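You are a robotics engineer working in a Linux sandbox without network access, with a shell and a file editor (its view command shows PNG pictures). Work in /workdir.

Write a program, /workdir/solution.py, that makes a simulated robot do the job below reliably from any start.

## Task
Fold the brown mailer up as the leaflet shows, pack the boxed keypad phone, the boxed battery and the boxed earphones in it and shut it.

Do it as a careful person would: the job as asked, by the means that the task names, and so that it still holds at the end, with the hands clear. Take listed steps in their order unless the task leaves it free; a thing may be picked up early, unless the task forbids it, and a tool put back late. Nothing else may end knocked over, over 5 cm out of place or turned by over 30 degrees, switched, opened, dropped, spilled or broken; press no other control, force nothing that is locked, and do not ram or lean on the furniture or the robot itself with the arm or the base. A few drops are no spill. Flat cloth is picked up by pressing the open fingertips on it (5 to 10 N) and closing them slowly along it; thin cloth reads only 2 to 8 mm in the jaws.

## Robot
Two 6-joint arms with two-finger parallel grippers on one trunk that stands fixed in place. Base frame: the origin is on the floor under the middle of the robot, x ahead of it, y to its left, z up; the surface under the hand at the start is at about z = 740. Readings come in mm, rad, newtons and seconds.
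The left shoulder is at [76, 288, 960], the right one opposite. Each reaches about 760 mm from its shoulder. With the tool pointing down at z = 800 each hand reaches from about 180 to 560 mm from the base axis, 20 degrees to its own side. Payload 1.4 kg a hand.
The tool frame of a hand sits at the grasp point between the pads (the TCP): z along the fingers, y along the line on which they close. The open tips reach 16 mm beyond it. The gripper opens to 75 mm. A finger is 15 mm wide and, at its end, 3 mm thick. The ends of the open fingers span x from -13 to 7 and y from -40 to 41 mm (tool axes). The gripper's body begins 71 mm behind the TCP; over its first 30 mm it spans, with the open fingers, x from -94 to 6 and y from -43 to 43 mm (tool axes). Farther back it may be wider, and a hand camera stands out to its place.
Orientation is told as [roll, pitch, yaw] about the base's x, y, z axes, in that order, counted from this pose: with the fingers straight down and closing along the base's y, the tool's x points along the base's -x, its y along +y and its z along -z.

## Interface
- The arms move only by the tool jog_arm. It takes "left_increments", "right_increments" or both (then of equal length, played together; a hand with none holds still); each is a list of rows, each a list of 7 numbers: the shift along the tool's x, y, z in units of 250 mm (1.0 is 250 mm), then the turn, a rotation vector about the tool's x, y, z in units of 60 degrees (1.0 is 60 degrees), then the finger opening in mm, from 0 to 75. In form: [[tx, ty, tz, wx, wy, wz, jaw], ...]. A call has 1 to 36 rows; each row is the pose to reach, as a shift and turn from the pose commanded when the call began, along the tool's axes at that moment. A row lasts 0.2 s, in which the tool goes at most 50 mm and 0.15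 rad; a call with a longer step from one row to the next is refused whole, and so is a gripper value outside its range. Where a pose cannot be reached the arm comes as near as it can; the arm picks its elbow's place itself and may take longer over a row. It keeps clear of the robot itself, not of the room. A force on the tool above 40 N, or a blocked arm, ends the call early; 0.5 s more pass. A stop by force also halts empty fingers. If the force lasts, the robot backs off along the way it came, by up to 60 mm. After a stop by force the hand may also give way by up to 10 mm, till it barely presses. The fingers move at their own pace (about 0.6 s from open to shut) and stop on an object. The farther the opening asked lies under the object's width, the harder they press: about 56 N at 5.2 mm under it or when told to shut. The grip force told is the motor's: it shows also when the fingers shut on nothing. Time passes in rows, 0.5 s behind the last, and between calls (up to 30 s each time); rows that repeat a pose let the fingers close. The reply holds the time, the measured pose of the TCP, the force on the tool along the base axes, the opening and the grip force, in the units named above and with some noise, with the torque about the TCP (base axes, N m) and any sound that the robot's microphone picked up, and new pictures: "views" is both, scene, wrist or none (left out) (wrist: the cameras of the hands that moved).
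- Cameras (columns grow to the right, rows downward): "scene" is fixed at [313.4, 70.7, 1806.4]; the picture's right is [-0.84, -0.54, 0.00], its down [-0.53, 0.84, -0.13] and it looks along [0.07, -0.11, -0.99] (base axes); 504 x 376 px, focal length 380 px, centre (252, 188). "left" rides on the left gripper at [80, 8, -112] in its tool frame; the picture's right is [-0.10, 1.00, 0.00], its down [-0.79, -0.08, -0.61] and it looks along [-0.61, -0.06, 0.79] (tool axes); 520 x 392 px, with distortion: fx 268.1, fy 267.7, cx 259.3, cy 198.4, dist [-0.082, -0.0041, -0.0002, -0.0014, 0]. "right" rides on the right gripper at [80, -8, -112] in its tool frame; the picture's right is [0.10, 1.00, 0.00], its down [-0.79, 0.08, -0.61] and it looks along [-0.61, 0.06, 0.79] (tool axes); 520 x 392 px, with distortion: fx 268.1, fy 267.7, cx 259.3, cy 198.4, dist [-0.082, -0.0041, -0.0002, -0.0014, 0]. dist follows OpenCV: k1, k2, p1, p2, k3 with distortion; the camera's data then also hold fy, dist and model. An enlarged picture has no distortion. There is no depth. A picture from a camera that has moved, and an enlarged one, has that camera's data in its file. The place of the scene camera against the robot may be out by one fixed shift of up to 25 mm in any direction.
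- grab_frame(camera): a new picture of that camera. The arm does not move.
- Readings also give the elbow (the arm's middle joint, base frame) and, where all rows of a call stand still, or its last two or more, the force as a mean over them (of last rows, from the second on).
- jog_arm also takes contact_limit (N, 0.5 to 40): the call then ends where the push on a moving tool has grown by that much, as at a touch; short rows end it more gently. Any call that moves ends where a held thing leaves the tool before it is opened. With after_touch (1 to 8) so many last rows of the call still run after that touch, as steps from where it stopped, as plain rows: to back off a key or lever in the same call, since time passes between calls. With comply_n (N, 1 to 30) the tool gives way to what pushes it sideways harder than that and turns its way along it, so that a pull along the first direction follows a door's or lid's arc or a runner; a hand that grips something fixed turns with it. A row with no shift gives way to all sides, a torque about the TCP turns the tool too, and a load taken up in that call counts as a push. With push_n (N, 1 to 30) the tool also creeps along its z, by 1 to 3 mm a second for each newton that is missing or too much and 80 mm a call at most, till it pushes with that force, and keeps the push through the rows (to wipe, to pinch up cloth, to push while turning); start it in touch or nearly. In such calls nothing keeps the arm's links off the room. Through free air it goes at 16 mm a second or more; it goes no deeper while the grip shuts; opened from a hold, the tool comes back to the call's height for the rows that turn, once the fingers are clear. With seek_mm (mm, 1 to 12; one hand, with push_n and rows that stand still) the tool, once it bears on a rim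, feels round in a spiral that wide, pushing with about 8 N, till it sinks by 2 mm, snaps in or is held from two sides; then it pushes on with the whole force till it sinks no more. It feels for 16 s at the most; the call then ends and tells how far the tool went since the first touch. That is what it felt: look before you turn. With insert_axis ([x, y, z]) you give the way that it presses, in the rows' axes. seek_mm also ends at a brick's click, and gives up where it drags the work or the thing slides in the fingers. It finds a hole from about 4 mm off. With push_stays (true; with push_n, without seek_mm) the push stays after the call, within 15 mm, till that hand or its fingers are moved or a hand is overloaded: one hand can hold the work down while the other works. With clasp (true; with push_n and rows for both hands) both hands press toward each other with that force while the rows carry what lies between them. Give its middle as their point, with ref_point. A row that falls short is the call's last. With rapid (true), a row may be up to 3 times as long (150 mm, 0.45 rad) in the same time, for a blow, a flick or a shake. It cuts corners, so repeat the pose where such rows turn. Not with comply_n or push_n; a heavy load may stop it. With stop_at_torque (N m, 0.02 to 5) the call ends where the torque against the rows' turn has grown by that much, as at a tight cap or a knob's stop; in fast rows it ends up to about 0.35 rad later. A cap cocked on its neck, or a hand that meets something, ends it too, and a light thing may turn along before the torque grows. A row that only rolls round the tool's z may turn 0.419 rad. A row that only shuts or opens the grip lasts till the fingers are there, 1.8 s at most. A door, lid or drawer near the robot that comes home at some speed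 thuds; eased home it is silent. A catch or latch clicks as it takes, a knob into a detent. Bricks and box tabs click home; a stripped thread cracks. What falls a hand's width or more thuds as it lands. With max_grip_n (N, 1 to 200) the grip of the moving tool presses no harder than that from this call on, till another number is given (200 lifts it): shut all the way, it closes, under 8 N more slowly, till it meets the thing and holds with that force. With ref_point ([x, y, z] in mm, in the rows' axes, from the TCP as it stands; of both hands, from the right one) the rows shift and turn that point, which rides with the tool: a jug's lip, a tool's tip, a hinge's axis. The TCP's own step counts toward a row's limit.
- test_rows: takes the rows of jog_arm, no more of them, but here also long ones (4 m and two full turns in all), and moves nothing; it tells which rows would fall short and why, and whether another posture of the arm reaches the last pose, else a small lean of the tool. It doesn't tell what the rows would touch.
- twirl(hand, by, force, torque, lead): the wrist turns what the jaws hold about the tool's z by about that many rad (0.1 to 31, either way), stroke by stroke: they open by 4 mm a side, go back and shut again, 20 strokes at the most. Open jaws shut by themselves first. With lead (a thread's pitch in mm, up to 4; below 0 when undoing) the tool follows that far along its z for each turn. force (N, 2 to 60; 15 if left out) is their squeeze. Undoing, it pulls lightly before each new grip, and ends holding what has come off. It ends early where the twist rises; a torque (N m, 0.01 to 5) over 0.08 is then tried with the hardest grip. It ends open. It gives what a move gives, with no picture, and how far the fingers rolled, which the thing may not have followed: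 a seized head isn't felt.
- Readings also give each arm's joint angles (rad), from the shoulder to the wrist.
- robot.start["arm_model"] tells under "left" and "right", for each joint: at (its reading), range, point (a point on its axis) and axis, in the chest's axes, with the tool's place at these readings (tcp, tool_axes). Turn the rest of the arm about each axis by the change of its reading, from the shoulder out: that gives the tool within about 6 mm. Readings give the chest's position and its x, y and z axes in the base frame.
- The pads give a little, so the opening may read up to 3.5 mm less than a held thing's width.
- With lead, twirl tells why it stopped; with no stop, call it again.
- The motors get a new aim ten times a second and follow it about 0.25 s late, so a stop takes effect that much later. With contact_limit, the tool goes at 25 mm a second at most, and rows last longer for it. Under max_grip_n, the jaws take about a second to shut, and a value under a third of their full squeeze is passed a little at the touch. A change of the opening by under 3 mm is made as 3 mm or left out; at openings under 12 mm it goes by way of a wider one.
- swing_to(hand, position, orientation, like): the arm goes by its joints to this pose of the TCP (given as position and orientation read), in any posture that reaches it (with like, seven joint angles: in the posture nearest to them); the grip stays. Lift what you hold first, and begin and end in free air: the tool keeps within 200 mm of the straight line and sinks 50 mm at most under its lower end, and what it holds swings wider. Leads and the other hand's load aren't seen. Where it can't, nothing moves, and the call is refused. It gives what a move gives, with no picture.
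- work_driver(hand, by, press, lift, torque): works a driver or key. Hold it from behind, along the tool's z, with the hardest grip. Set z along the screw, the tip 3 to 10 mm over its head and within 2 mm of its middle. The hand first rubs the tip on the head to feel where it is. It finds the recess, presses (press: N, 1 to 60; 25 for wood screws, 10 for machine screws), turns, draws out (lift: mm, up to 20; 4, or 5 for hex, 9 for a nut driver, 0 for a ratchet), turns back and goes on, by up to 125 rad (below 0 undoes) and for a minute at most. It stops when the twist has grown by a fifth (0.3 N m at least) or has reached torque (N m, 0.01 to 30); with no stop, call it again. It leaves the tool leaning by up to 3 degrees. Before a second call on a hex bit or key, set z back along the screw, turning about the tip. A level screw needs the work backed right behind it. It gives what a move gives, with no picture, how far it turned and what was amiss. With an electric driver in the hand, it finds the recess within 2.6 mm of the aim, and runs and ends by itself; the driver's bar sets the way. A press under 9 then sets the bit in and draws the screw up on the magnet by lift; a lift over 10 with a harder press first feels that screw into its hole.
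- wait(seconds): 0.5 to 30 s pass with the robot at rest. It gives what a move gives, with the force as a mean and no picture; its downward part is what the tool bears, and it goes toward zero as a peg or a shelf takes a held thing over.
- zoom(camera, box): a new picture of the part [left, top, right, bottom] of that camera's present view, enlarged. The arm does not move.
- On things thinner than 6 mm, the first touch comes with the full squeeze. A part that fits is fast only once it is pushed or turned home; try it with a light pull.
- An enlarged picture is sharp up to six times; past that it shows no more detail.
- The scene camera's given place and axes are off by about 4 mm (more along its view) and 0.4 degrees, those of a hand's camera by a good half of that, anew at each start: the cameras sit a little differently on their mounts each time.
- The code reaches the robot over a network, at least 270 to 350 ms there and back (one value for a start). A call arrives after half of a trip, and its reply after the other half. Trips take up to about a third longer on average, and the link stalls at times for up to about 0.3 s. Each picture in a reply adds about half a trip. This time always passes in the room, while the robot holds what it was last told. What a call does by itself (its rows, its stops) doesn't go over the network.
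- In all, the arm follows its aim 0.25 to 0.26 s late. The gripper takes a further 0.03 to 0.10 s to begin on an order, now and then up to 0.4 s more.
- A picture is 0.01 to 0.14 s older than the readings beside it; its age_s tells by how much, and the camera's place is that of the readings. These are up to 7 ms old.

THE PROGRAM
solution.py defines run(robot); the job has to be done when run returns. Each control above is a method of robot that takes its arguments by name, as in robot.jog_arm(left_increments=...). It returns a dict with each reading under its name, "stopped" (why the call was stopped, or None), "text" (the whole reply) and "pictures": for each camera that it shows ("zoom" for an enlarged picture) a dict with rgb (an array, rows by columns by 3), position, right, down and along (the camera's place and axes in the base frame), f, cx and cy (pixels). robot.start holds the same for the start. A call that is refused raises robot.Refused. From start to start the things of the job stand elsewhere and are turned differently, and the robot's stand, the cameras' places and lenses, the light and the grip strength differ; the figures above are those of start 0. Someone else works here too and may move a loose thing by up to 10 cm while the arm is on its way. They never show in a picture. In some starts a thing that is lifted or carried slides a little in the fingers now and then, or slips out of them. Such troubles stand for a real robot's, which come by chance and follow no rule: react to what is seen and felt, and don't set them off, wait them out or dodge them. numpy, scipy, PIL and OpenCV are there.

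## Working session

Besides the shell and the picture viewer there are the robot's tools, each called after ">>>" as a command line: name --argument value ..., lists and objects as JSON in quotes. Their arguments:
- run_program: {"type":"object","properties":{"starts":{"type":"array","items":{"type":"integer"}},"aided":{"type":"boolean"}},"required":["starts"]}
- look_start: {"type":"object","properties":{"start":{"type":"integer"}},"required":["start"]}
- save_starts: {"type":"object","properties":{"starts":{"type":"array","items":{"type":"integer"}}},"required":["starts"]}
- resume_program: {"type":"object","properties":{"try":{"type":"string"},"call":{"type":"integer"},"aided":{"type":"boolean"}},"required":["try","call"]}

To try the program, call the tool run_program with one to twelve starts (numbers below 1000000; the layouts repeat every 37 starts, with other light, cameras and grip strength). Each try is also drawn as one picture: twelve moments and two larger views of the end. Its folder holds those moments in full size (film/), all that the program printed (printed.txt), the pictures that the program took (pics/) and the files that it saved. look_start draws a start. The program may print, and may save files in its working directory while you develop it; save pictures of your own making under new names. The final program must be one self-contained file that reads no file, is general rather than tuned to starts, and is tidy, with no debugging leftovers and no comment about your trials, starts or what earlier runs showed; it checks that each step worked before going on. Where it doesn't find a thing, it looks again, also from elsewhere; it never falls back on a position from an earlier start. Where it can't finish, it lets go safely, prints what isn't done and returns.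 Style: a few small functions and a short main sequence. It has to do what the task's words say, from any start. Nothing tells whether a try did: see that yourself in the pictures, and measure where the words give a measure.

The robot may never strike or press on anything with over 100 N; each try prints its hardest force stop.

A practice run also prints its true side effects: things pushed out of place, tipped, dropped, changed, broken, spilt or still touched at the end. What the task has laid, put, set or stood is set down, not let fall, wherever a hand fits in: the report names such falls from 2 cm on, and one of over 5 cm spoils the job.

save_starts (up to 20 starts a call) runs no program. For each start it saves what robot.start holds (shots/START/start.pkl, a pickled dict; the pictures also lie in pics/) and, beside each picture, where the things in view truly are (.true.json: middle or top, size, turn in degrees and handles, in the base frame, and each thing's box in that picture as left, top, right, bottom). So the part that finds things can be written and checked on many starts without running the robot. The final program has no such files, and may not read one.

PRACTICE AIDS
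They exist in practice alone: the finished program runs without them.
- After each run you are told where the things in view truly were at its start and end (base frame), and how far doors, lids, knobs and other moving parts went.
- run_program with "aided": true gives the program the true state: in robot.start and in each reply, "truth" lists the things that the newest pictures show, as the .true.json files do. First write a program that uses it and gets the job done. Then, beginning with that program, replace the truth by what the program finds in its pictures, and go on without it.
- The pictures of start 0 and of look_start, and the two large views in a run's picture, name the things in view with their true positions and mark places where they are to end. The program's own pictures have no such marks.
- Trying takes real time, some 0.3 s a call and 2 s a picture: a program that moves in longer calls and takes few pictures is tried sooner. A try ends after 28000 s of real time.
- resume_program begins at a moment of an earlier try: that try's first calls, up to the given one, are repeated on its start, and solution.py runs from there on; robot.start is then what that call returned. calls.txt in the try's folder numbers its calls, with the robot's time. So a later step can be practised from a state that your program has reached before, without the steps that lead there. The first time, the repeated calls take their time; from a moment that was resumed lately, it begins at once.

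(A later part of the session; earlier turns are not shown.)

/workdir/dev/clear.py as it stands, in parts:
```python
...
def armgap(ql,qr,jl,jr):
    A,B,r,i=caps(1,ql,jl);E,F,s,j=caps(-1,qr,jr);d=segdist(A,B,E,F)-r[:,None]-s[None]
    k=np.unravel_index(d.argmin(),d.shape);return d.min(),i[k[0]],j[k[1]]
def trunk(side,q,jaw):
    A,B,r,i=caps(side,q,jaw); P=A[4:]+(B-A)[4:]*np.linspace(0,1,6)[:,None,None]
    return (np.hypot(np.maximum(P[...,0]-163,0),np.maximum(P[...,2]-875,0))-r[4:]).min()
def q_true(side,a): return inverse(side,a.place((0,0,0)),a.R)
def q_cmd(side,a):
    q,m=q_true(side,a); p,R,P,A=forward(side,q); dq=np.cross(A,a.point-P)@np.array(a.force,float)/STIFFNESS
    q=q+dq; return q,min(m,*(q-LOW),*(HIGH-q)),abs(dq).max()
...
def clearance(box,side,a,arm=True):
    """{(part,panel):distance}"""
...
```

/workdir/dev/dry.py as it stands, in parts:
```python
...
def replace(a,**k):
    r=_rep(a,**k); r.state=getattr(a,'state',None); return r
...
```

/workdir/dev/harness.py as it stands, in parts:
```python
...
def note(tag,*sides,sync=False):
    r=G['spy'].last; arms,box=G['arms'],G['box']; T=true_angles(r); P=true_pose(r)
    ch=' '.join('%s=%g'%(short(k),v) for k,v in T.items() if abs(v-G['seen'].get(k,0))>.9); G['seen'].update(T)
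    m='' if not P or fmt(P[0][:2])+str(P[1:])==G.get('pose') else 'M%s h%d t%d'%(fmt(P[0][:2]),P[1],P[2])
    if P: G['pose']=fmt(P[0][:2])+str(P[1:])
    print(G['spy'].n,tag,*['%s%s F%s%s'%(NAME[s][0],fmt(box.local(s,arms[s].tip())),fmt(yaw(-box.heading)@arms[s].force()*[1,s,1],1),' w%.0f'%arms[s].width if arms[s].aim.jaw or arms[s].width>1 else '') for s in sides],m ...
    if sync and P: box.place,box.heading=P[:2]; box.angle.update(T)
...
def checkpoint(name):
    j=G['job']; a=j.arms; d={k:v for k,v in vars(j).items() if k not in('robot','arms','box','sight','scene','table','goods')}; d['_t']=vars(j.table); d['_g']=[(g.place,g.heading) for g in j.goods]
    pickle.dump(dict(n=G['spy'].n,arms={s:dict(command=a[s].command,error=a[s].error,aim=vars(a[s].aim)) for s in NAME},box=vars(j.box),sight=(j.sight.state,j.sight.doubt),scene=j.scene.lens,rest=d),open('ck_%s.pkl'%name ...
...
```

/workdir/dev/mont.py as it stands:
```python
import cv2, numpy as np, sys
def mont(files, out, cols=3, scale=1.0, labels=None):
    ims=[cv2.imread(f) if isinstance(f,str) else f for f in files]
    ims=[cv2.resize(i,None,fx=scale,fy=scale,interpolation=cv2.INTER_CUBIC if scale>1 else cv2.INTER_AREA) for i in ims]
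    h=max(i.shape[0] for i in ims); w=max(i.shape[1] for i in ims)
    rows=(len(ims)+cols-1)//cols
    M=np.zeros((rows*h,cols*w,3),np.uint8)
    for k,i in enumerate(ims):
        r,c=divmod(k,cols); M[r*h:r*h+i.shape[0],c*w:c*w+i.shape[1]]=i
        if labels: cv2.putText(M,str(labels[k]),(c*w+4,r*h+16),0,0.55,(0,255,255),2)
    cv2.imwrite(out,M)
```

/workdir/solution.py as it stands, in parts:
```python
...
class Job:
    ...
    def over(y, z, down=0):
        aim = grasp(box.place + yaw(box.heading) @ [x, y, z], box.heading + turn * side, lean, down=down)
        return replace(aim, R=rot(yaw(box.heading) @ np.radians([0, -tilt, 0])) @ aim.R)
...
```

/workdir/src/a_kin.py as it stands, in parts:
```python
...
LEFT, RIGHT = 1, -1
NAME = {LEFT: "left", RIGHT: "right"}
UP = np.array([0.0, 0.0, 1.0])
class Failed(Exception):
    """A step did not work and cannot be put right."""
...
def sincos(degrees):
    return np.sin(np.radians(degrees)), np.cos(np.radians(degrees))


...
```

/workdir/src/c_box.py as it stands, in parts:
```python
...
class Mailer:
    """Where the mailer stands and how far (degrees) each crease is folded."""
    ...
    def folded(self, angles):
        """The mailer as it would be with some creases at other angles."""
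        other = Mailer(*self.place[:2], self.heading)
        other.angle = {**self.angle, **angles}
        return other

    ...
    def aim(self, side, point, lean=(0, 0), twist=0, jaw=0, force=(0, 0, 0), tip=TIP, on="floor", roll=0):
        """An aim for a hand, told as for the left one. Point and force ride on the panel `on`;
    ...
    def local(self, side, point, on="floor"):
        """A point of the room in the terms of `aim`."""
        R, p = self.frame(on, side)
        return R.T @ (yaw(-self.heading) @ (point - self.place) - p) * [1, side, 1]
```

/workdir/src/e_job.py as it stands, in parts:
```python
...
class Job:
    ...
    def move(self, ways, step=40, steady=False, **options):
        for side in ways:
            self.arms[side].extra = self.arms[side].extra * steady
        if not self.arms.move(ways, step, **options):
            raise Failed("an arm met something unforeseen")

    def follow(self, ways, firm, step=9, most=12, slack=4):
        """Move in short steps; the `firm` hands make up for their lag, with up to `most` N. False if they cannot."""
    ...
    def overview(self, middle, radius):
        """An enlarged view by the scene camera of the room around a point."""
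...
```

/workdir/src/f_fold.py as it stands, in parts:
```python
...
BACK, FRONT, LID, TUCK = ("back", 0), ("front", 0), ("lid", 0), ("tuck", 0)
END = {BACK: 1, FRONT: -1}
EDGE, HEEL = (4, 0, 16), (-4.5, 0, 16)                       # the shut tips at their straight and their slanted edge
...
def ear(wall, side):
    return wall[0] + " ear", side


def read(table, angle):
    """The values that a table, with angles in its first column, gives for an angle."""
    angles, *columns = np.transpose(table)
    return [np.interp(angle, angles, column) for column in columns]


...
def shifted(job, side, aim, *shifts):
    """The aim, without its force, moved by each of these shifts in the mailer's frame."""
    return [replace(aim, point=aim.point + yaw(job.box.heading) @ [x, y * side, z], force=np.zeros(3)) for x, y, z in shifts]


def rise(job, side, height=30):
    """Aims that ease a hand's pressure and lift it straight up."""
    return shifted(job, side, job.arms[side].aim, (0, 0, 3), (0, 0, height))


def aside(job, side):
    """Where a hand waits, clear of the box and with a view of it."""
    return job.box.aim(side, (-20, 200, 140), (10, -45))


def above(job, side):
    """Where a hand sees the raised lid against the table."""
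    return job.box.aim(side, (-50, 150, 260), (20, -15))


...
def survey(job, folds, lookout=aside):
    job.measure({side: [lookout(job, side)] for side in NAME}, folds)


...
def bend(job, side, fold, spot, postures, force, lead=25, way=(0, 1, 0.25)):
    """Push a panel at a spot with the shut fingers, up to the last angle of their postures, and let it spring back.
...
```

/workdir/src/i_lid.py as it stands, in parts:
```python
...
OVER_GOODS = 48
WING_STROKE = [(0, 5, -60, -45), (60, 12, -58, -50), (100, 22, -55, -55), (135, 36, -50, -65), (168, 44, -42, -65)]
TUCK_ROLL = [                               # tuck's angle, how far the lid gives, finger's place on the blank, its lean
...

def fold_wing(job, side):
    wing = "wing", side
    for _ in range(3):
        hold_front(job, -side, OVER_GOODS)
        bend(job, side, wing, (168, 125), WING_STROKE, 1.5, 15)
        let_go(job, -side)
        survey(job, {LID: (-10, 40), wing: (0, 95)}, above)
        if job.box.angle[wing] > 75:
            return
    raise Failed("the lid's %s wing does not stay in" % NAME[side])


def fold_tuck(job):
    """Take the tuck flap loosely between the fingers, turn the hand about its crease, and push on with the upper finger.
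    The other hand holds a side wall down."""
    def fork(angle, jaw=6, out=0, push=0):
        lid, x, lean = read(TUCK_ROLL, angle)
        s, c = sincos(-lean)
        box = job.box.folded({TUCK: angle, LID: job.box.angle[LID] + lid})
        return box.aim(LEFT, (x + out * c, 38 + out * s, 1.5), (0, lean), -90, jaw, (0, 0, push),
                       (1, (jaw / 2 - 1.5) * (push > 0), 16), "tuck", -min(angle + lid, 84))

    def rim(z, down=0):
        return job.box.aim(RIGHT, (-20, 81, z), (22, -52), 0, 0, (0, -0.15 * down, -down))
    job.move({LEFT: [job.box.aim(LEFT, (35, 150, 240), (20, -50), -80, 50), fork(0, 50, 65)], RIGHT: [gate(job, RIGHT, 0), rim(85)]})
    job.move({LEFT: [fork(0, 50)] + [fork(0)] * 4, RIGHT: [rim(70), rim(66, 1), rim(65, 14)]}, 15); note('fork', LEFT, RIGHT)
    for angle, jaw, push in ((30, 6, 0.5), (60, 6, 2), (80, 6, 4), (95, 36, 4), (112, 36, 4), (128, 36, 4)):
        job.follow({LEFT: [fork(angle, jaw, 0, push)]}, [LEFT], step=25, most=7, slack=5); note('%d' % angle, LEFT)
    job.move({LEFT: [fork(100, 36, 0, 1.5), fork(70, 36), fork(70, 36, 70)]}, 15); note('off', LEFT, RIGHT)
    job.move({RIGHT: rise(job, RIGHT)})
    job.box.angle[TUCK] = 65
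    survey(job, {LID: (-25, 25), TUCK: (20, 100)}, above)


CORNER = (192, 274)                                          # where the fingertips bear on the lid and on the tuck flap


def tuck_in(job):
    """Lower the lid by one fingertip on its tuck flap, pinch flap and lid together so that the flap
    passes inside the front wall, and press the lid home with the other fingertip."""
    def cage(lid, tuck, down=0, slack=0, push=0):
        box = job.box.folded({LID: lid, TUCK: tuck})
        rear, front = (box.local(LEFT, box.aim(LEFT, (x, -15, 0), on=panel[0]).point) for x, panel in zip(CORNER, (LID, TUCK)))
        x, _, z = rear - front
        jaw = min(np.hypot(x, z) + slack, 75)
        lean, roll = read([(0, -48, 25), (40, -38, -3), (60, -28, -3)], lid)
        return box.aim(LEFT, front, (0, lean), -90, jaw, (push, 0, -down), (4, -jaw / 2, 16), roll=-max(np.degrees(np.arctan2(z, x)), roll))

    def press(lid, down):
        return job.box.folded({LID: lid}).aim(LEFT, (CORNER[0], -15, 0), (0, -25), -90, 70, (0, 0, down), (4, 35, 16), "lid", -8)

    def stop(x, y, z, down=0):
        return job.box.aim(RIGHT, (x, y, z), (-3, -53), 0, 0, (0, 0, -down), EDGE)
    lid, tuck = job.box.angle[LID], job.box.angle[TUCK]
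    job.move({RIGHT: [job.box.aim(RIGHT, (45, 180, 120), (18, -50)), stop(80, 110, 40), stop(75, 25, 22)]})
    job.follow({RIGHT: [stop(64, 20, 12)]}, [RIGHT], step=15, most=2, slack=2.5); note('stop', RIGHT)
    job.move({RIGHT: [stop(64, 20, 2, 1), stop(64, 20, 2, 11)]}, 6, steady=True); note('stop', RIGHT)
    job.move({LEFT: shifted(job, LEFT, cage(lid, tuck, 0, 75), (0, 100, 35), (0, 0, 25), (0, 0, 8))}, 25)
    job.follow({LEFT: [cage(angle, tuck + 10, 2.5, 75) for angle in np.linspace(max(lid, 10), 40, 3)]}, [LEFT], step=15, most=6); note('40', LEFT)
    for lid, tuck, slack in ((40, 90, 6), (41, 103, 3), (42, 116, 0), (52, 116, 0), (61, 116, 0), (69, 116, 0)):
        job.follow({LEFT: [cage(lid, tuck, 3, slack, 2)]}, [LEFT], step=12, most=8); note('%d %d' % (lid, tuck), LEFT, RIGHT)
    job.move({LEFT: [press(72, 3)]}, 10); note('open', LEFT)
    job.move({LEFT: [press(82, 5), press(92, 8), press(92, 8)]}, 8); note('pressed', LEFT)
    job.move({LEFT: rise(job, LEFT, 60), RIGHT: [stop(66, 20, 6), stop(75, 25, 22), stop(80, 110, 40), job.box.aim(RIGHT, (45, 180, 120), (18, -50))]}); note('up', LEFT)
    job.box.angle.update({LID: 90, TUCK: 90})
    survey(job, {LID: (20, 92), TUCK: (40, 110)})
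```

View /workdir/dev/a.png

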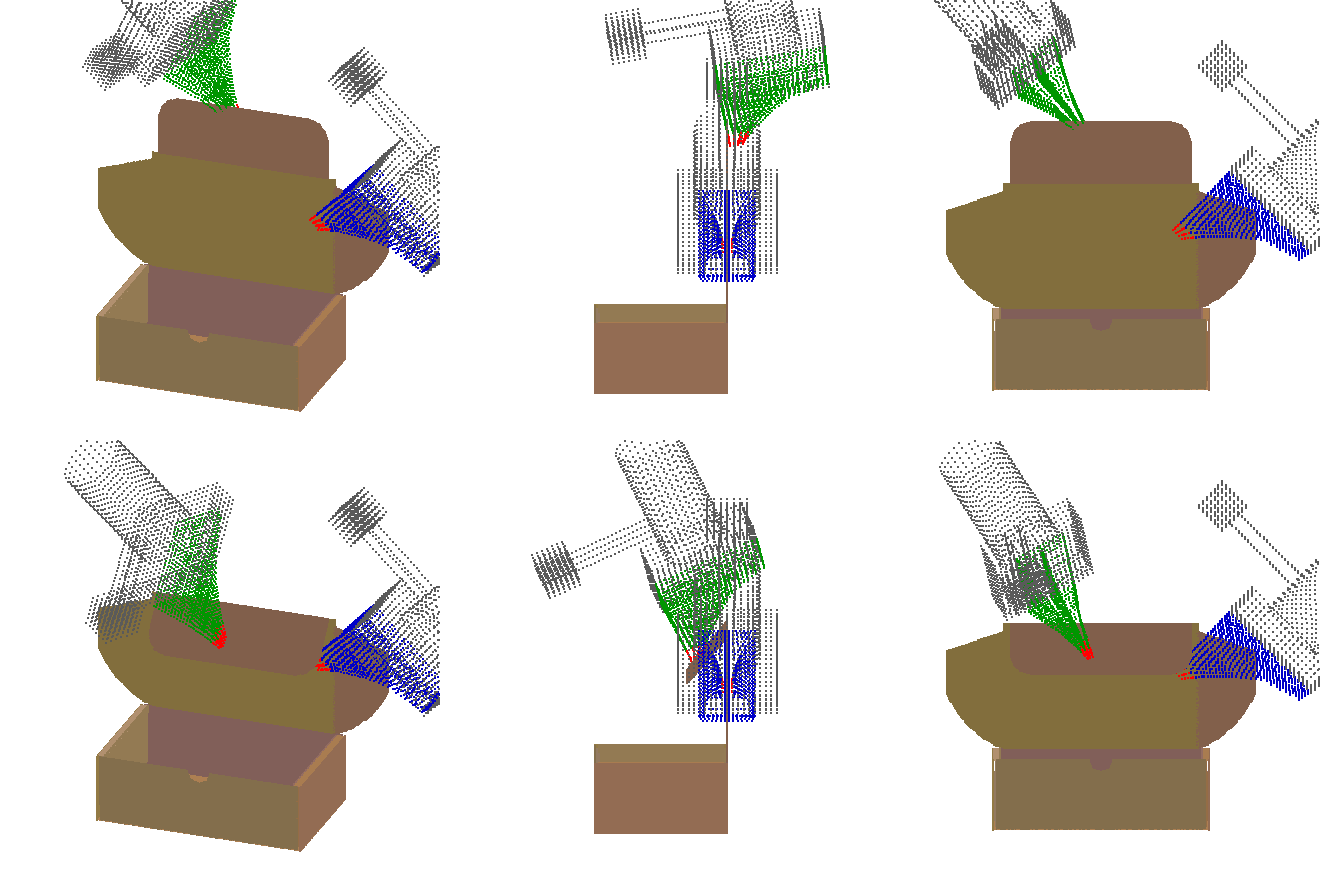

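```bash
cd /workdir && cat > dev/p10.py <<'E'
from dry import *
def mk(x,h=0):
    box=Mailer(x,-10,h); box.angle.update({BACK:89,FRONT:89,LID:1,TUCK:72,**{ear(w,s):89 for w in END for s in NAME},**{(n,s):a for n,a in (('outer',90),('rim',85),('inner',95)) for s in NAME}}); return box
cur={-15:(5,-60,-45),60:(12,-58,-50),100:(22,-55,-55),135:(36,-50,-65),168:(44,-42,-65)}
def ev(ang,lx,ly,tw,spot=(168,125)):
      v=[];m=[];g=[]
      for box in (mk(412),mk(435,5),mk(435,-5)):
        H=box.aim(RIGHT,(-59,48,48),(0,-22),-90,3); qh=q_true(RIGHT,H)[0]
        a=box.folded({('wing',1):ang}).aim(LEFT,(*spot,-4),(lx,ly),tw,0,(0,0,3),EDGE,'wing'); b=box.folded({('wing',1):max(ang,0)})
        q,mm,dq=q_cmd(LEFT,a); c=clearance(b,LEFT,a); c={k:d+(0 if k[0] in('tip','fing') else -6)+(8 if k[1]=='wL' and k[0]=='fing' else 0) for k,d in c.items() if not(k[1]=='wL' and k[0] in('tip',))}
        v.append(min((d,k) for k,d in c.items())); m.append(min(mm,trunk(LEFT,q,0)/100)); g.append(armgap(q,qh,0,0)[0])
      return (min(min(v)[0],min(m)*30,min(g)/3),lx,ly,tw,min(v),min(m),min(g))
for ang in cur:
  out=[ev(ang,lx,ly,tw) for lx in (cur[ang][0]+d for d in (-8,0,8,16)) for ly in (-42,-52,-62) for tw in (-90,-65,-40,-15,15,45,70)]
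  for o in [ev(ang,*cur[ang])]+sorted(out,reverse=True)[:7]: print(ang,'%.1f'%o[0],o[1:4],'%.0f %s'%o[4],'m%.2f g%.0f'%o[5:])
E
cd dev && time python p10.py
```

```text
-15 12.9 (5, -60, -45) 13 ('fing', 'wL') m0.49 g142
-15 13.8 (13, -52, 15) 14 ('fing', 'wL') m0.63 g146
-15 13.5 (5, -62, 45) 14 ('fing', 'wL') m0.45 g150
-15 13.5 (13, -62, 15) 14 ('fing', 'wL') m0.45 g147
-15 13.4 (5, -62, -15) 15 ('fing', 'wL') m0.45 g145
-15 13.3 (5, -52, 45) 13 ('fing', 'wL') m0.56 g149
-15 13.1 (5, -62, -40) 13 ('fing', 'wL') m0.46 g143
-15 13.0 (5, -62, -65) 13 ('fing', 'wL') m0.46 g139
60 15.0 (12, -58, -50) 15 ('fing', 'wL') m0.52 g100
60 16.2 (4, -52, 45) 16 ('fing', 'wL') m0.60 g111
60 15.4 (12, -52, 45) 15 ('fing', 'wL') m0.61 g110
60 15.3 (4, -52, -40) 15 ('fing', 'wL') m0.60 g100
60 15.2 (4, -52, 70) 15 ('fing', 'wL') m0.55 g112
60 15.0 (4, -52, 15) 15 ('fing', 'wL') m0.60 g108
60 14.7 (4, -52, -15) 15 ('fing', 'wL') m0.60 g105
60 14.6 (20, -52, 45) 15 ('fing', 'wL') m0.62 g109
100 11.9 (22, -55, -55) 12 ('fing', 'wL') m0.68 g77
100 17.5 (30, -62, -15) 19 ('fing', 'wL') m0.58 g86
100 17.4 (14, -52, 15) 17 ('fing', 'wL') m0.65 g87
100 17.4 (22, -52, 15) 17 ('fing', 'wL') m0.68 g87
100 17.3 (38, -52, 45) 17 ('fing', 'wL') m0.63 g88
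100 17.3 (30, -52, 15) 17 ('fing', 'wL') m0.73 g86
100 17.3 (30, -52, 45) 17 ('fing', 'wL') m0.68 g89
100 17.3 (38, -52, -15) 17 ('fing', 'wL') m0.65 g82
135 -38.3 (36, -50, -65) -38 ('fing', 'tuc') m0.68 g56
135 18.3 (44, -42, 45) 18 ('body', 'tuc') m0.61 g66
135 17.3 (36, -52, 45) 17 ('fing', 'wL') m0.62 g84
135 16.6 (52, -42, 15) 17 ('fing', 'wL') m0.55 g72
135 16.2 (44, -52, 15) 16 ('fing', 'wL') m0.60 g81
135 15.6 (28, -52, 45) 16 ('fing', 'lid') m0.64 g85
135 15.0 (44, -52, 45) 19 ('fing', 'wL') m0.50 g83
135 14.9 (36, -62, 15) 15 ('fing', 'wL') m0.57 g84
168 -42.3 (44, -42, -65) -42 ('fing', 'tuc') m0.72 g31
168 6.3 (52, -42, 70) 6 ('tip', 'lid') m0.23 g48
168 6.3 (60, -42, 45) 6 ('tip', 'lid') m0.27 g38
168 6.2 (60, -42, 15) 6 ('body', 'tuc') m0.37 g62
168 5.8 (60, -52, -15) 6 ('fing', 'tuc') m0.19 g60
168 5.8 (44, -42, 70) 6 ('body', 'tuc') m0.23 g57
168 5.8 (52, -62, -15) 6 ('tip', 'lid') m0.19 g77
168 5.6 (52, -42, 45) 6 ('tip', 'lid') m0.53 g43
real	0m7.711s
user	0m7.657s
sys	0m0.251s
```

```bash
cd /workdir && python - <<'E'
import re
s=open('src/i_lid.py').read()
a=s.index('WING_STROKE ='); b=s.index('def fold_wing')
s=s[:a]+'''TUCK_STROKE = [(-25, 15, -42, -30), (10, 10, -42, -28), (45, 10, -40, -30), (90, 20, -30, -40), (142, 30, -28, -60)]
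WING_STROKE = [(0, 5, -56, 30), (60, 10, -53, 30), (100, 28, -52, 30), (135, 42, -50, 35), (168, 52, -44, 40)]


def fold_tuck(job):
    """One hand pinches the lid and presses the box down by it; the other bends the tuck flap over."""
    def grip(jaw, out=0, down=0):
        aim = job.box.aim(RIGHT, (190 + out, 70 + out, 1.5), (0, -45), 90, jaw, on="lid", roll=90 - job.box.angle[BACK] - job.box.angle[LID])
        return replace(aim, force=-down * UP)
    turning = job.box.aim(RIGHT, (20, 200, 200), (10, -40), 45, 50)
    for _ in range(4):
        survey(job, {LID: (-25, 40), TUCK: (0, 100)}, above)
        if job.box.angle[TUCK] > 60:
            return
        job.move({RIGHT: [turning, grip(50, 65)]})
        job.move({RIGHT: [grip(50)] * 2 + [grip(0)] * 5 + [grip(0, 0, 9)]}, 20); note('grip', RIGHT)
        bend(job, LEFT, TUCK, (278, 5), TUCK_STROKE, 3); note('bent', RIGHT)
        job.move({RIGHT: [grip(0)] * 2 + [grip(40)] * 4 + [grip(40, 65), turning]}, 25)
    raise Failed("the tuck flap does not stay bent")


'''+s[b:]
a=s.index('def fold_tuck',s.index('def fold_wing')); b=s.index('CORNER =')
s=s[:a]+s[b:]
open('src/i_lid.py','w').write(s)
E
cat > dev/x21.py <<'E'
def main(job):
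    fold_tuck(job); checkpoint('creased')
    for side in NAME: fold_wing(job,side)
    checkpoint('wings')
    tuck_in(job)
    job.overview(job.box.place,200)
def PRE(job):
    job.box.angle.update({BACK:88,FRONT:89,LID:-2,**{ear(w,s):89 for w in END for s in NAME},**{(n,s):a for n,a in (('outer',90),('rim',81),('inner',98)) for s in NAME}}); job.arms.state=dict(job.box.angle); job.move({s:[aside(job,s)] for s in NAME})
RESUME=('054_start30','packed')
E
./dry x21 at=426,-10,0
```

```text
fold_tuck:21 r.tip-lid=-10@2 r.fing-wR=-22@2
bend:228 l m0.17[0:far+0] l.tip-tuc=-6@1
bend:229 l.tip-tuc=-12@0
bend:230 l.tip-tuc=-13@0
fold_tuck:23 r.tip-lid=-10@0 r.fing-wR=-22@0
hold_front:66 r.tip-fro=-6@3
hold_front:70 r.tip-fro=-6@0
bend:229 l.tip-wL=-7@0
let_go:77 r.tip-fro=-7@0
hold_front:66 l.tip-fro=-7@3
hold_front:70 l.tip-fro=-7@0
bend:229 r.tip-wR=-7@0
let_go:77 l.tip-fro=-7@0
tuck_in:60 r.body-lid=1@0 r.body-bac=2@0 r.body-beR=4@0 r.body-oR=3@0 r.body-wR=3@0
tuck_in:61 r dq0.16 r.body-bac=2@0 r.body-lid=1@0 r.body-beR=4@0 r.body-oR=3@0 r.body-wR=4@0
tuck_in:68 r.body-bac=4@0 r.body-lid=6@0 r.body-beR=6@0 r.body-oR=5@0 r.body-wR=7@0
rows 398 aims 136
```

```bash
cd /workdir && ./mk x21 && ls runs | grep 054
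```

```text
054_start30
```

>>> resume_program --try "054_start30" --call 445 --aided true

```text
start 30: the program ran to its end; ended at 1154 s after 145 calls; force stops 0; side effects: post mailer lid is still touched; post mailer flap is still touched; picture: runs/060_start30/film.png
truly, at the start (base frame, mm): brown mailer middle [409.0, -78.0, 741.0], turned -84.0 degrees; boxed keypad phone middle [569.0, 327.0, 749.0], turned 131.0 degrees; brown mailer inside top [413.0, -78.0, 743.0], turned -84.0 degrees; boxed battery middle [599.0, -274.0, 748.0], turned 30.0 degrees; boxed earphones middle [608.0, -383.0, 748.0], turned -61.0 degrees; brown mailer left front ear middle [308.0, 34.0, 741.0], turned to -0.0 degrees (shut 90.0, open 0.0); brown mailer left outer wall middle [396.0, 51.0, 741.0], turned to -0.0 degrees (shut 90.0, open 0.0); brown mailer left wall top middle [393.0, 86.0, 741.0], turned to 0.0 degrees (shut 90.0, open 0.0); brown mailer left inner wall middle [390.0, 120.0, 741.0], turned to 0.0 degrees (shut 90.0, open 0.0); brown mailer front wall middle [319.0, -87.0, 741.0], turned to 0.0 degrees (shut 90.0, open 0.0); brown mailer left back ear middle [486.0, 51.0, 741.0], turned to 0.0 degrees (shut 90.0, open 0.0); brown mailer back wall middle [499.0, -70.0, 741.0], turned to -0.0 degrees (shut 90.0, open 0.0); brown mailer right front ear middle [332.0, -208.0, 741.0], turned to -0.0 degrees (shut 90.0, open 0.0); brown mailer right outer wall middle [421.0, -208.0, 741.0], turned to -0.0 degrees (shut 90.0, open 0.0); brown mailer left lid wing middle [577.0, 49.0, 741.0], turned to 0.0 degrees (shut 90.0, open 0.0); brown mailer right inner wall middle [428.0, -277.0, 741.0], turned to 0.0 degrees (shut 90.0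, open 0.0)
truly, at the end (base frame, mm): brown mailer middle [397.0, 97.0, 805.0], turned -15.0 degrees; boxed keypad phone middle [397.0, 129.0, 796.0], turned 165.0 degrees; brown mailer inside top [398.0, 101.0, 804.0], turned -15.0 degrees; boxed battery middle [379.0, 139.0, 817.0], turned 81.0 degrees; boxed earphones middle [440.0, 121.0, 810.0], turned 81.0 degrees; brown mailer lid middle [437.0, 218.0, 858.0], turned to -8.2 degrees (shut 90.0, open 0.0); brown mailer tuck flap middle [452.0, 241.0, 921.0], turned to 77.7 degrees (shut 90.0, open 0.0); brown mailer left lid wing middle [348.0, 226.0, 887.0], turned to 78.7 degrees (shut 90.0, open 0.0); brown mailer right lid wing middle [522.0, 178.0, 862.0], turned to 81.5 degrees (shut 90.0, open 0.0); brown mailer back wall middle [413.0, 161.0, 794.0], turned to 89.7 degrees (shut 90.0, open 0.0); brown mailer left wall top middle [323.0, 158.0, 868.0], turned to 80.8 degrees (shut 90.0, open 0.0); brown mailer right wall top middle [505.0, 108.0, 842.0], turned to 81.7 degrees (shut 90.0, open 0.0); brown mailer left inner wall middle [318.0, 139.0, 843.0], turned to 98.4 degrees (shut 90.0, open 0.0); brown mailer right back ear middle [500.0, 115.0, 796.0], turned to 89.5 degrees (shut 90.0, open 0.0); brown mailer right inner wall middle [493.0, 92.0, 818.0], turned to 97.6 degrees (shut 90.0, open 0.0); brown mailer left outer wall middle [311.0, 141.0, 843.0], turned to 89.6 degrees (shut 90.0, open 0.0)
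truly, parts that move: brown mailer left front ear turns from 90 (shut) to 0 (open) degrees: -0 at the start, -0 to -0 on the way, -0 at the end; brown mailer left outer wall turns from 90 (shut) to 0 (open) degrees: -0 at the start, -0 to 89.6 on the way, 89.6 at the end; brown mailer left wall top turns from 90 (shut) to 0 (open) degrees: 0 at the start, 0 to 80.8 on the way, 80.8 at the end; brown mailer left inner wall turns from 90 (shut) to 0 (open) degrees: 0 at the start, 0 to 98.8 on the way, 98.4 at the end; brown mailer front wall turns from 90 (shut) to 0 (open) degrees: 0 at the start, 0 to 91.2 on the way, 90.1 at the end; brown mailer left back ear turns from 90 (shut) to 0 (open) degrees: 0 at the start, 0 to 0 on the way, 0 at the end; brown mailer back wall turns from 90 (shut) to 0 (open) degrees: -0 at the start, -0 to 91.2 on the way, 89.7 at the end; brown mailer right front ear turns from 90 (shut) to 0 (open) degrees: -0 at the start, -0 to -0 on the way, -0 at the end
89.7 fro=89.4 wL=1.2 rL=80.4 iL=98.8
450 at l(81 7 214) F(0.5 -0.7 -0.7)  
468 peak l(30 8 151) F(3.1 -1.1 -0.5) M(448 -11) h-3 t0 tuc=136.7 wR=-0.6
469 off l(20 87 230) F(-0.2 0.1 0.9)  tuc=75.8
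469 bent r(59 71 127) F(-0.6 0.8 -7.8) w2  
471  see 454 (436.2 -7.6) -1.9 /(447 -11) -2 lid=6.9/1.6 tuc=74.5/75.8
== checkpoint creased 471 t=936
475  see 233 (431.4 -4.9) -2.3 /(445 -11) -2 bac=87.5/90.0
477 at l(73 123 108) F(-0.2 -0.0 -0.0) M(445 -11) h-2 t0 oL=89.6
490 peak l(44 50 109) F(2.7 -2.2 -0.7) M(444 -11) h-2 t0 wL=153.6 lid=-4.4 bac=88
491 off l(20 174 143) F(-0.2 0.4 0.5)  wL=79.1 bac=89.1 lid=-1.4
493  see 480 (433.0 -8.4) -1.8 /(444 -11) -2 lid=1.4/-1.3 wL=76.8/79.0
497  see 212 (432.5 -8.9) -2.3 /(446 -11) -2 bac=88.2/89.3
499 at r(73 122 106) F(0.4 0.1 0.4) M(446 -11) h-2 t0 
514 peak r(48 50 110) F(1.6 -0.6 0.6)  wR=152 lid=-4.7 bac=87.8
515 off r(21 173 145) F(0.4 0.3 0.6)  wR=78.1 bac=89.1 lid=-1.4
517  see 495 (435.1 -8.4) -1.5 /(446 -11) -2 lid=0.8/-1.4 wR=74.7/78.1
521  see 230 (433.1 -8.9) -2.1 /(447 -11) -2 bac=88.8/89.3
523 at r(29 112 110) F(0.6 -0.8 -0.2) M(447 -11) h-2 t0 
532 peak r(46 51 108) F(2.3 -1.8 0.0)  wR=150.7 lid=-3.7 bac=88.3
533 off r(20 172 146) F(-0.5 1.5 1.5)  wR=81.9 lid=-1.3
535  see 518 (436.6 -7.8) -1.3 /(447 -11) -2 lid=0.2/-1.3 wR=78.5/81.9
== checkpoint wings 535 t=1073
541 stop r(64 21 12) F(0.1 0.0 0.5)  
542 stop r(62 23 -1) F(-0.0 -0.4 -10.7)  
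562 40 l(-43 -15 133) F(-1.7 -0.4 -1.8) w75 M(429 -9) h-3 t0 lid=4.7 bac=91.2
565 40 90 l(-39 -14 129) F(-1.1 0.0 0.2) w66 r(62 23 -1) F(0.0 -0.5 -10.7) M(421 -9) h-4 t0 lid=3
569 41 103 l(-40 -15 125) F(-0.2 -1.6 -3.1) w58 r(62 23 -1) F(0.0 -0.5 -10.7) M(403 -9) h-3 t0 lid=-2.8 tuc=84.4 bac=90
570 42 116 l(-29 -16 119) F(-0.0 -1.7 -4.0) w54 r(62 23 -1) F(-0.1 -0.4 -10.7) M(397 -9) h-3 t1 lid=-5.2 tuc=93.8
578 52 116 l(-29 -22 112) F(-1.0 -0.4 -10.7) w54 r(62 23 -1) F(-0.1 -0.4 -10.7) M(395 -13) h-2 t2 lid=-1.5 tuc=101.6
582 61 116 l(-29 -24 109) F(-0.2 -0.4 -11.8) w54 r(62 23 -1) F(-0.1 -0.4 -10.7) M(393 -16) h-1 t2 lid=0.4 tuc=105.1
586 69 116 l(-25 -25 104) F(-0.6 -1.0 -12.3) w54 r(62 23 -1) F(-0.1 -0.4 -10.7) M(390 -20) h1 t2 tuc=112.6
587 open l(5 -14 110) F(0.5 -2.1 -9.0) w70 M(391 -19) h1 t0 lid=3.9 tuc=97.8
588 pressed l(23 -14 109) F(2.9 -4.9 -18.8) w70  lid=-2.2 tuc=109.6
589 up l(-6 -11 120) F(-1.6 -0.2 1.9) w70 M(386 -20) h-1 t0 lid=4.2 tuc=77.8
590  see 18 (373.1 92.5) -55.3 /(397 97) 75 lid=30.4/-8.2 tuc=40.0/77.7
FAILED the mailer is not where it was
```

```bash
cd /workdir && python - <<'E'
import pickle,numpy as np
L=pickle.load(open('runs/060_start30/log.pkl','rb'))
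for r in L:
    if 542<=r['n']<=570:
        T={t['name'].replace('brown mailer ',''):t for t in r.get('truth') or []}
        g=lambda k:T.get(k,{}).get('now')
        print(r['n'],r.get('left_position'),r.get('left_orientation'),T.get('brown mailer',{}).get('centre'),g('lid'),g('tuck flap'),g('back wall'))
E
```

```text
542 [395.3, 140.7, 1020.1] [-0.279, -0.417, -0.011] [447.0, -11.0, 741.0] -1.3 None 89.1
543 [497.3, -25.5, 984.2] [0.719, -0.718, -2.119] [447.0, -11.0, 741.0] -1.3 75.6 89.1
544 [492.6, -24.7, 974.2] [0.663, -0.726, -2.073] [447.0, -11.0, 741.0] 0.6 78.3 89.2
545 [487.0, -26.3, 962.8] [0.608, -0.731, -2.039] [447.0, -11.0, 741.0] 3.1 88.4 89.7
546 [477.9, -25.2, 949.1] [0.523, -0.738, -1.981] [447.0, -11.0, 741.0] 4.0 99.7 89.9
547 [477.7, -25.4, 949.5] [0.522, -0.738, -1.976] [447.0, -11.0, 741.0] 4.0 99.6 89.9
548 [478.4, -25.8, 949.7] [0.527, -0.738, -1.981] [447.0, -11.0, 741.0] 3.6 100.0 89.9
549 [479.2, -26.4, 950.7] [0.533, -0.742, -1.983] [447.0, -11.0, 741.0] 3.1 99.7 89.9
550 [477.2, -28.0, 952.1] [0.499, -0.744, -1.958] [447.0, -11.0, 741.0] 3.2 96.3 90.0
551 [474.3, -28.8, 949.1] [0.478, -0.745, -1.942] [447.0, -11.0, 741.0] 4.5 97.2 90.1
552 [468.2, -29.7, 941.2] [0.4, -0.749, -1.887] [447.0, -11.0, 741.0] 6.8 98.8 90.8
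553 [467.8, -29.3, 939.0] [0.382, -0.747, -1.873] [447.0, -11.0, 741.0] 6.9 99.9 90.8
554 [455.0, -26.4, 921.7] [0.272, -0.724, -1.798] [447.0, -11.0, 741.0] 3.9 76.0 91.0
555 [456.9, -25.1, 923.2] [0.269, -0.726, -1.789] [447.0, -11.0, 741.0] 3.7 75.8 91.0
556 [456.3, -27.5, 925.3] [0.272, -0.73, -1.796] [447.0, -11.0, 741.0] 3.2 75.7 91.0
557 [455.7, -30.3, 924.2] [0.236, -0.735, -1.773] [447.0, -11.0, 741.0] 3.3 75.7 91.0
558 [454.4, -30.4, 921.9] [0.226, -0.732, -1.77] [447.0, -11.0, 741.0] 4.0 75.6 91.0
559 [454.8, -29.5, 918.9] [0.216, -0.727, -1.761] [447.0, -11.0, 741.0] 4.5 75.6 91.1
560 [448.6, -31.0, 907.6] [0.143, -0.716, -1.717] [442.0, -11.0, 741.0] 5.7 75.4 91.2
561 [443.2, -30.3, 898.0] [0.066, -0.696, -1.663] [433.0, -10.0, 741.0] 4.5 75.3 91.2
562 [439.4, -29.4, 893.1] [0.038, -0.693, -1.647] [429.0, -9.0, 741.0] 4.7 75.3 91.2
563 [443.1, -27.6, 888.7] [0.057, -0.682, -1.653] [423.0, -9.0, 741.0] 1.8 75.2 91.2
564 [441.1, -28.5, 888.9] [0.052, -0.684, -1.648] [423.0, -9.0, 741.0] 2.6 75.2 91.2
565 [439.2, -28.4, 890.0] [0.037, -0.691, -1.637] [421.0, -9.0, 741.0] 3.0 75.2 91.2
566 [437.8, -29.5, 890.1] [0.045, -0.689, -1.65] [403.0, -9.0, 741.0] -5.6 85.1 90.4
567 [437.2, -29.7, 889.6] [0.047, -0.689, -1.654] [403.0, -9.0, 741.0] -5.3 85.1 90.3
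568 [434.4, -30.3, 889.0] [0.035, -0.686, -1.649] [403.0, -9.0, 741.0] -3.0 81.5 90.1
569 [434.0, -30.0, 885.8] [0.028, -0.682, -1.642] [403.0, -9.0, 741.0] -2.8 84.4 90.0
570 [437.9, -30.7, 883.3] [0.129, -0.678, -1.704] [397.0, -9.0, 742.0] -5.2 93.8 89.7
```

View /workdir/runs/060_start30/film.png

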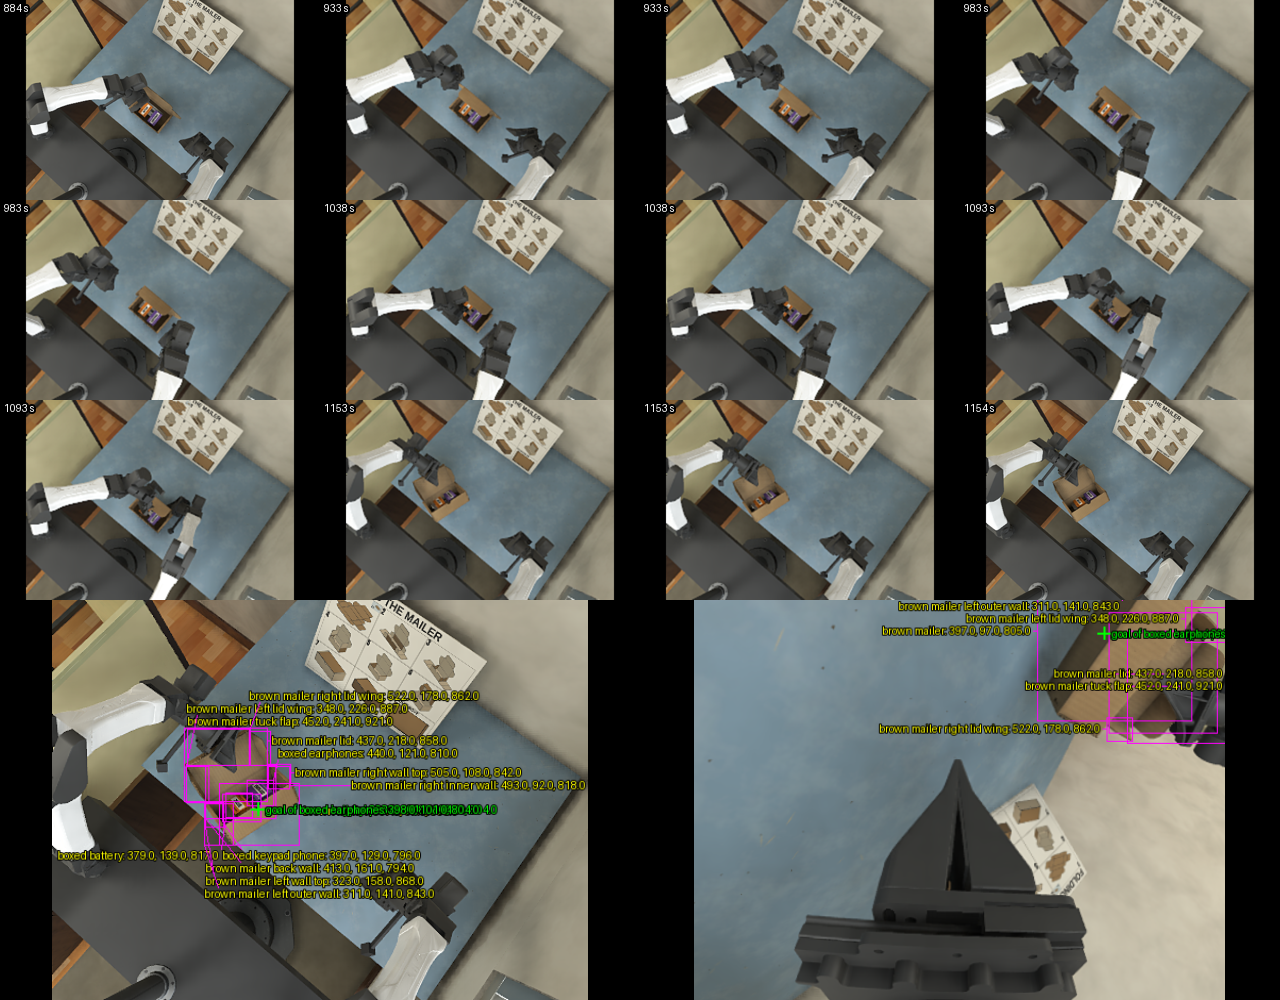

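```bash
cd /workdir && python - <<'E'
s=open('src/i_lid.py').read()
s=s.replace("(168, 52, -44, 40)]","(182, 52, -44, 40)]")
a=s.index('CORNER =')
s=s[:a]+'''def tuck_in(job):
    """Take the corner of lid and tuck flap between the fingertips, so that the flap passes inside the front wall,
    lower it, and press the lid home with the rear fingertip. The other hand stands behind the box as a stop."""
    def cage(lid, tuck, push=0, slack=0):
        box = job.box.folded({LID: lid, TUCK: tuck})
        lean, roll = read([(0, -52, 2), (40, -38, -3), (70, -28, -28)], lid)
        depth = box.local(LEFT, box.aim(LEFT, (274, 0, 0), on="tuck").point, "lid")[2]
        jaw = min(depth / sincos(lid + roll)[1] + slack, 75)
        return box.aim(LEFT, (274, -15, 0), (0, lean), -90, jaw, (0, 0, push), (4, -jaw / 2, 16), "tuck", roll)

    def press(lid, down):
        return job.box.folded({LID: lid}).aim(LEFT, (192, -15, 0), (0, -25), -90, 70, (0, 0, down), (4, 35, 16), "lid", -8)

    def stop(x, y, z, down=0):
        return job.box.aim(RIGHT, (x, y, z), (-3, -53), 0, 0, (0, 0, -down), EDGE)
    lid, tuck = job.box.angle[LID], job.box.angle[TUCK]
    behind = [job.box.aim(RIGHT, (45, 180, 120), (18, -50)), stop(80, 110, 40), stop(75, 25, 22)]
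    job.move({RIGHT: behind})
    job.follow({RIGHT: [stop(64, 20, 12)]}, [RIGHT], step=15, most=2, slack=2.5); note('stop', RIGHT)
    job.move({RIGHT: [stop(64, 20, 2, 1), stop(64, 20, 2, 11)]}, 6, steady=True); note('stop', RIGHT)
    job.move({LEFT: shifted(job, LEFT, cage(lid, tuck, 0, 14), (0, 100, 50), (0, 0, 25), (0, 0, 6))}, 25); note('over', LEFT)
    for stage in [(lid, 95, 2, 6), (lid, 108, 3)] + [(angle, 116, 3.5) for angle in (10, 25, 40, 52, 61, 69) if angle > lid]:
        job.follow({LEFT: [cage(*stage)]}, [LEFT], step=12, most=7); note('%d %d' % stage[:2], LEFT, RIGHT)
    job.move({LEFT: [press(72, 3)]}, 10); note('open', LEFT)
    job.move({LEFT: [press(82, 5), press(92, 8), press(92, 8)]}, 8); note('pressed', LEFT)
    job.move({LEFT: rise(job, LEFT, 70) + [replace(above(job, LEFT), jaw=70)], RIGHT: [stop(66, 20, 6)] + behind[::-1]}); note('up', LEFT)
    job.box.angle.update({LID: 90, TUCK: 90})
    survey(job, {LID: (20, 92), TUCK: (40, 110)})
'''
open('src/i_lid.py','w').write(s)
E
cat > dev/x20.py <<'E'
def main(job):
    tuck_in(job)
    job.overview(job.box.place,200)
def PRE(job):
    job.box.angle.update({BACK:88,FRONT:89,LID:0,TUCK:75,**{ear(w,s):89 for w in END for s in NAME},**{(n,s):a for n,a in (('outer',90),('rim',81),('inner',98),('wing',86)) for s in NAME}}); job.arms.state=dict(job.box.angle); job.move({s:[above(job,s)] for s in NAME})
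RESUME=('060_start30','wings')
E
./dry x20 at=436,-8,-1 show=10,12,14,17; ./dry x21 at=426,-10,0 | grep bend
```

```text
tuck_in:57 r.body-lid=2@0 r.body-bac=2@0 r.body-beR=4@0 r.body-oR=3@0 r.body-wR=4@0
tuck_in:58 r dq0.16 r.body-bac=2@0 r.body-lid=2@0 r.body-beR=4@0 r.body-oR=3@0 r.body-wR=4@0
tuck_in:64 r.body-bac=4@0 r.body-lid=6@0 r.body-beR=6@0 r.body-oR=5@0 r.body-wR=7@0
rows 91 aims 27
bend:228 l m0.17[0:far+0] l.tip-tuc=-6@1
bend:229 l.tip-tuc=-12@0
bend:230 l.tip-tuc=-13@0
bend:229 l.tip-wL=-7@0
bend:229 r.tip-wR=-7@0
```

View /workdir/dev/a.png

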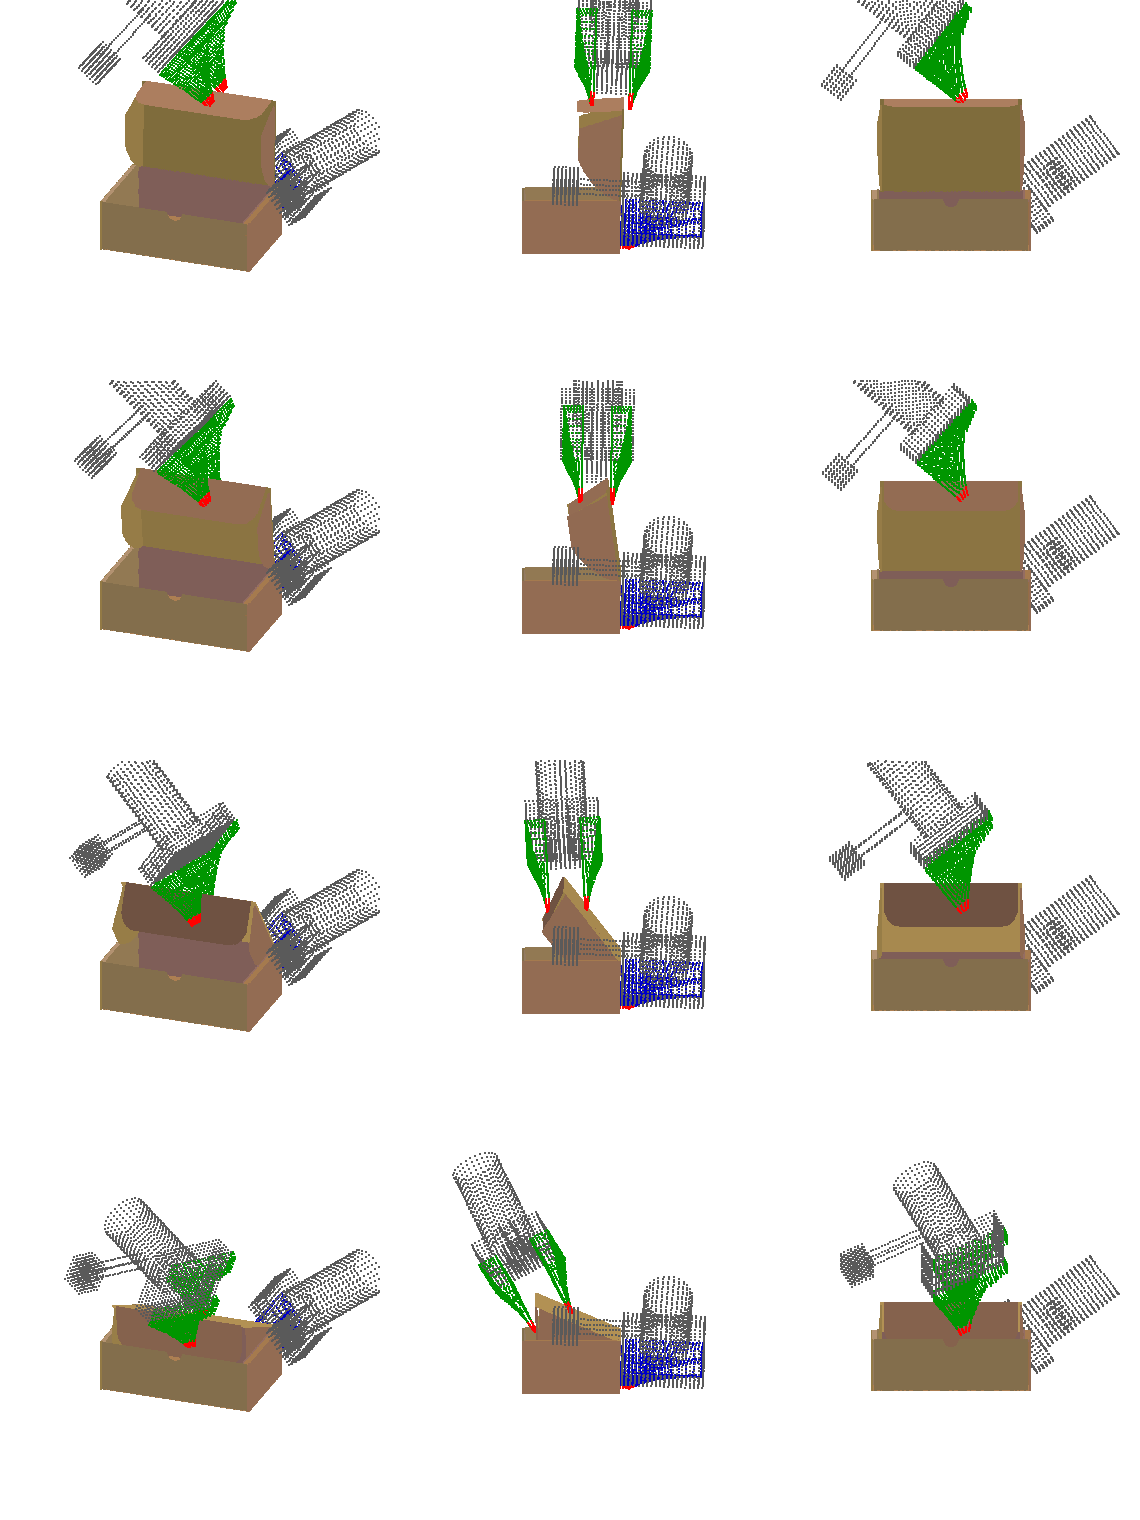

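```bash
cd /workdir && python - <<'E'
s=open('src/i_lid.py').read()
s=s.replace("""jaw, (0, 0, push), (4, -jaw / 2, 16), "tuck", roll)""","""jaw, (along, 0, push), (4, -jaw / 2, 16), "tuck", roll)""")
s=s.replace("def cage(lid, tuck, push=0, slack=0):","def cage(lid, tuck, push=0, along=0, slack=0):")
s=s.replace("cage(lid, tuck, 0, 14)","cage(lid, tuck, slack=14)").replace("[(lid, 95, 2, 6), (lid, 108, 3)] + [(angle, 116, 3.5) for","[(lid, 95, 2, 0, 6), (lid, 108, 3, 0.5)] + [(angle, 116, 2.8, 2) for")
open('src/i_lid.py','w').write(s)
E
./mk x20
```

```text
(no output)
```

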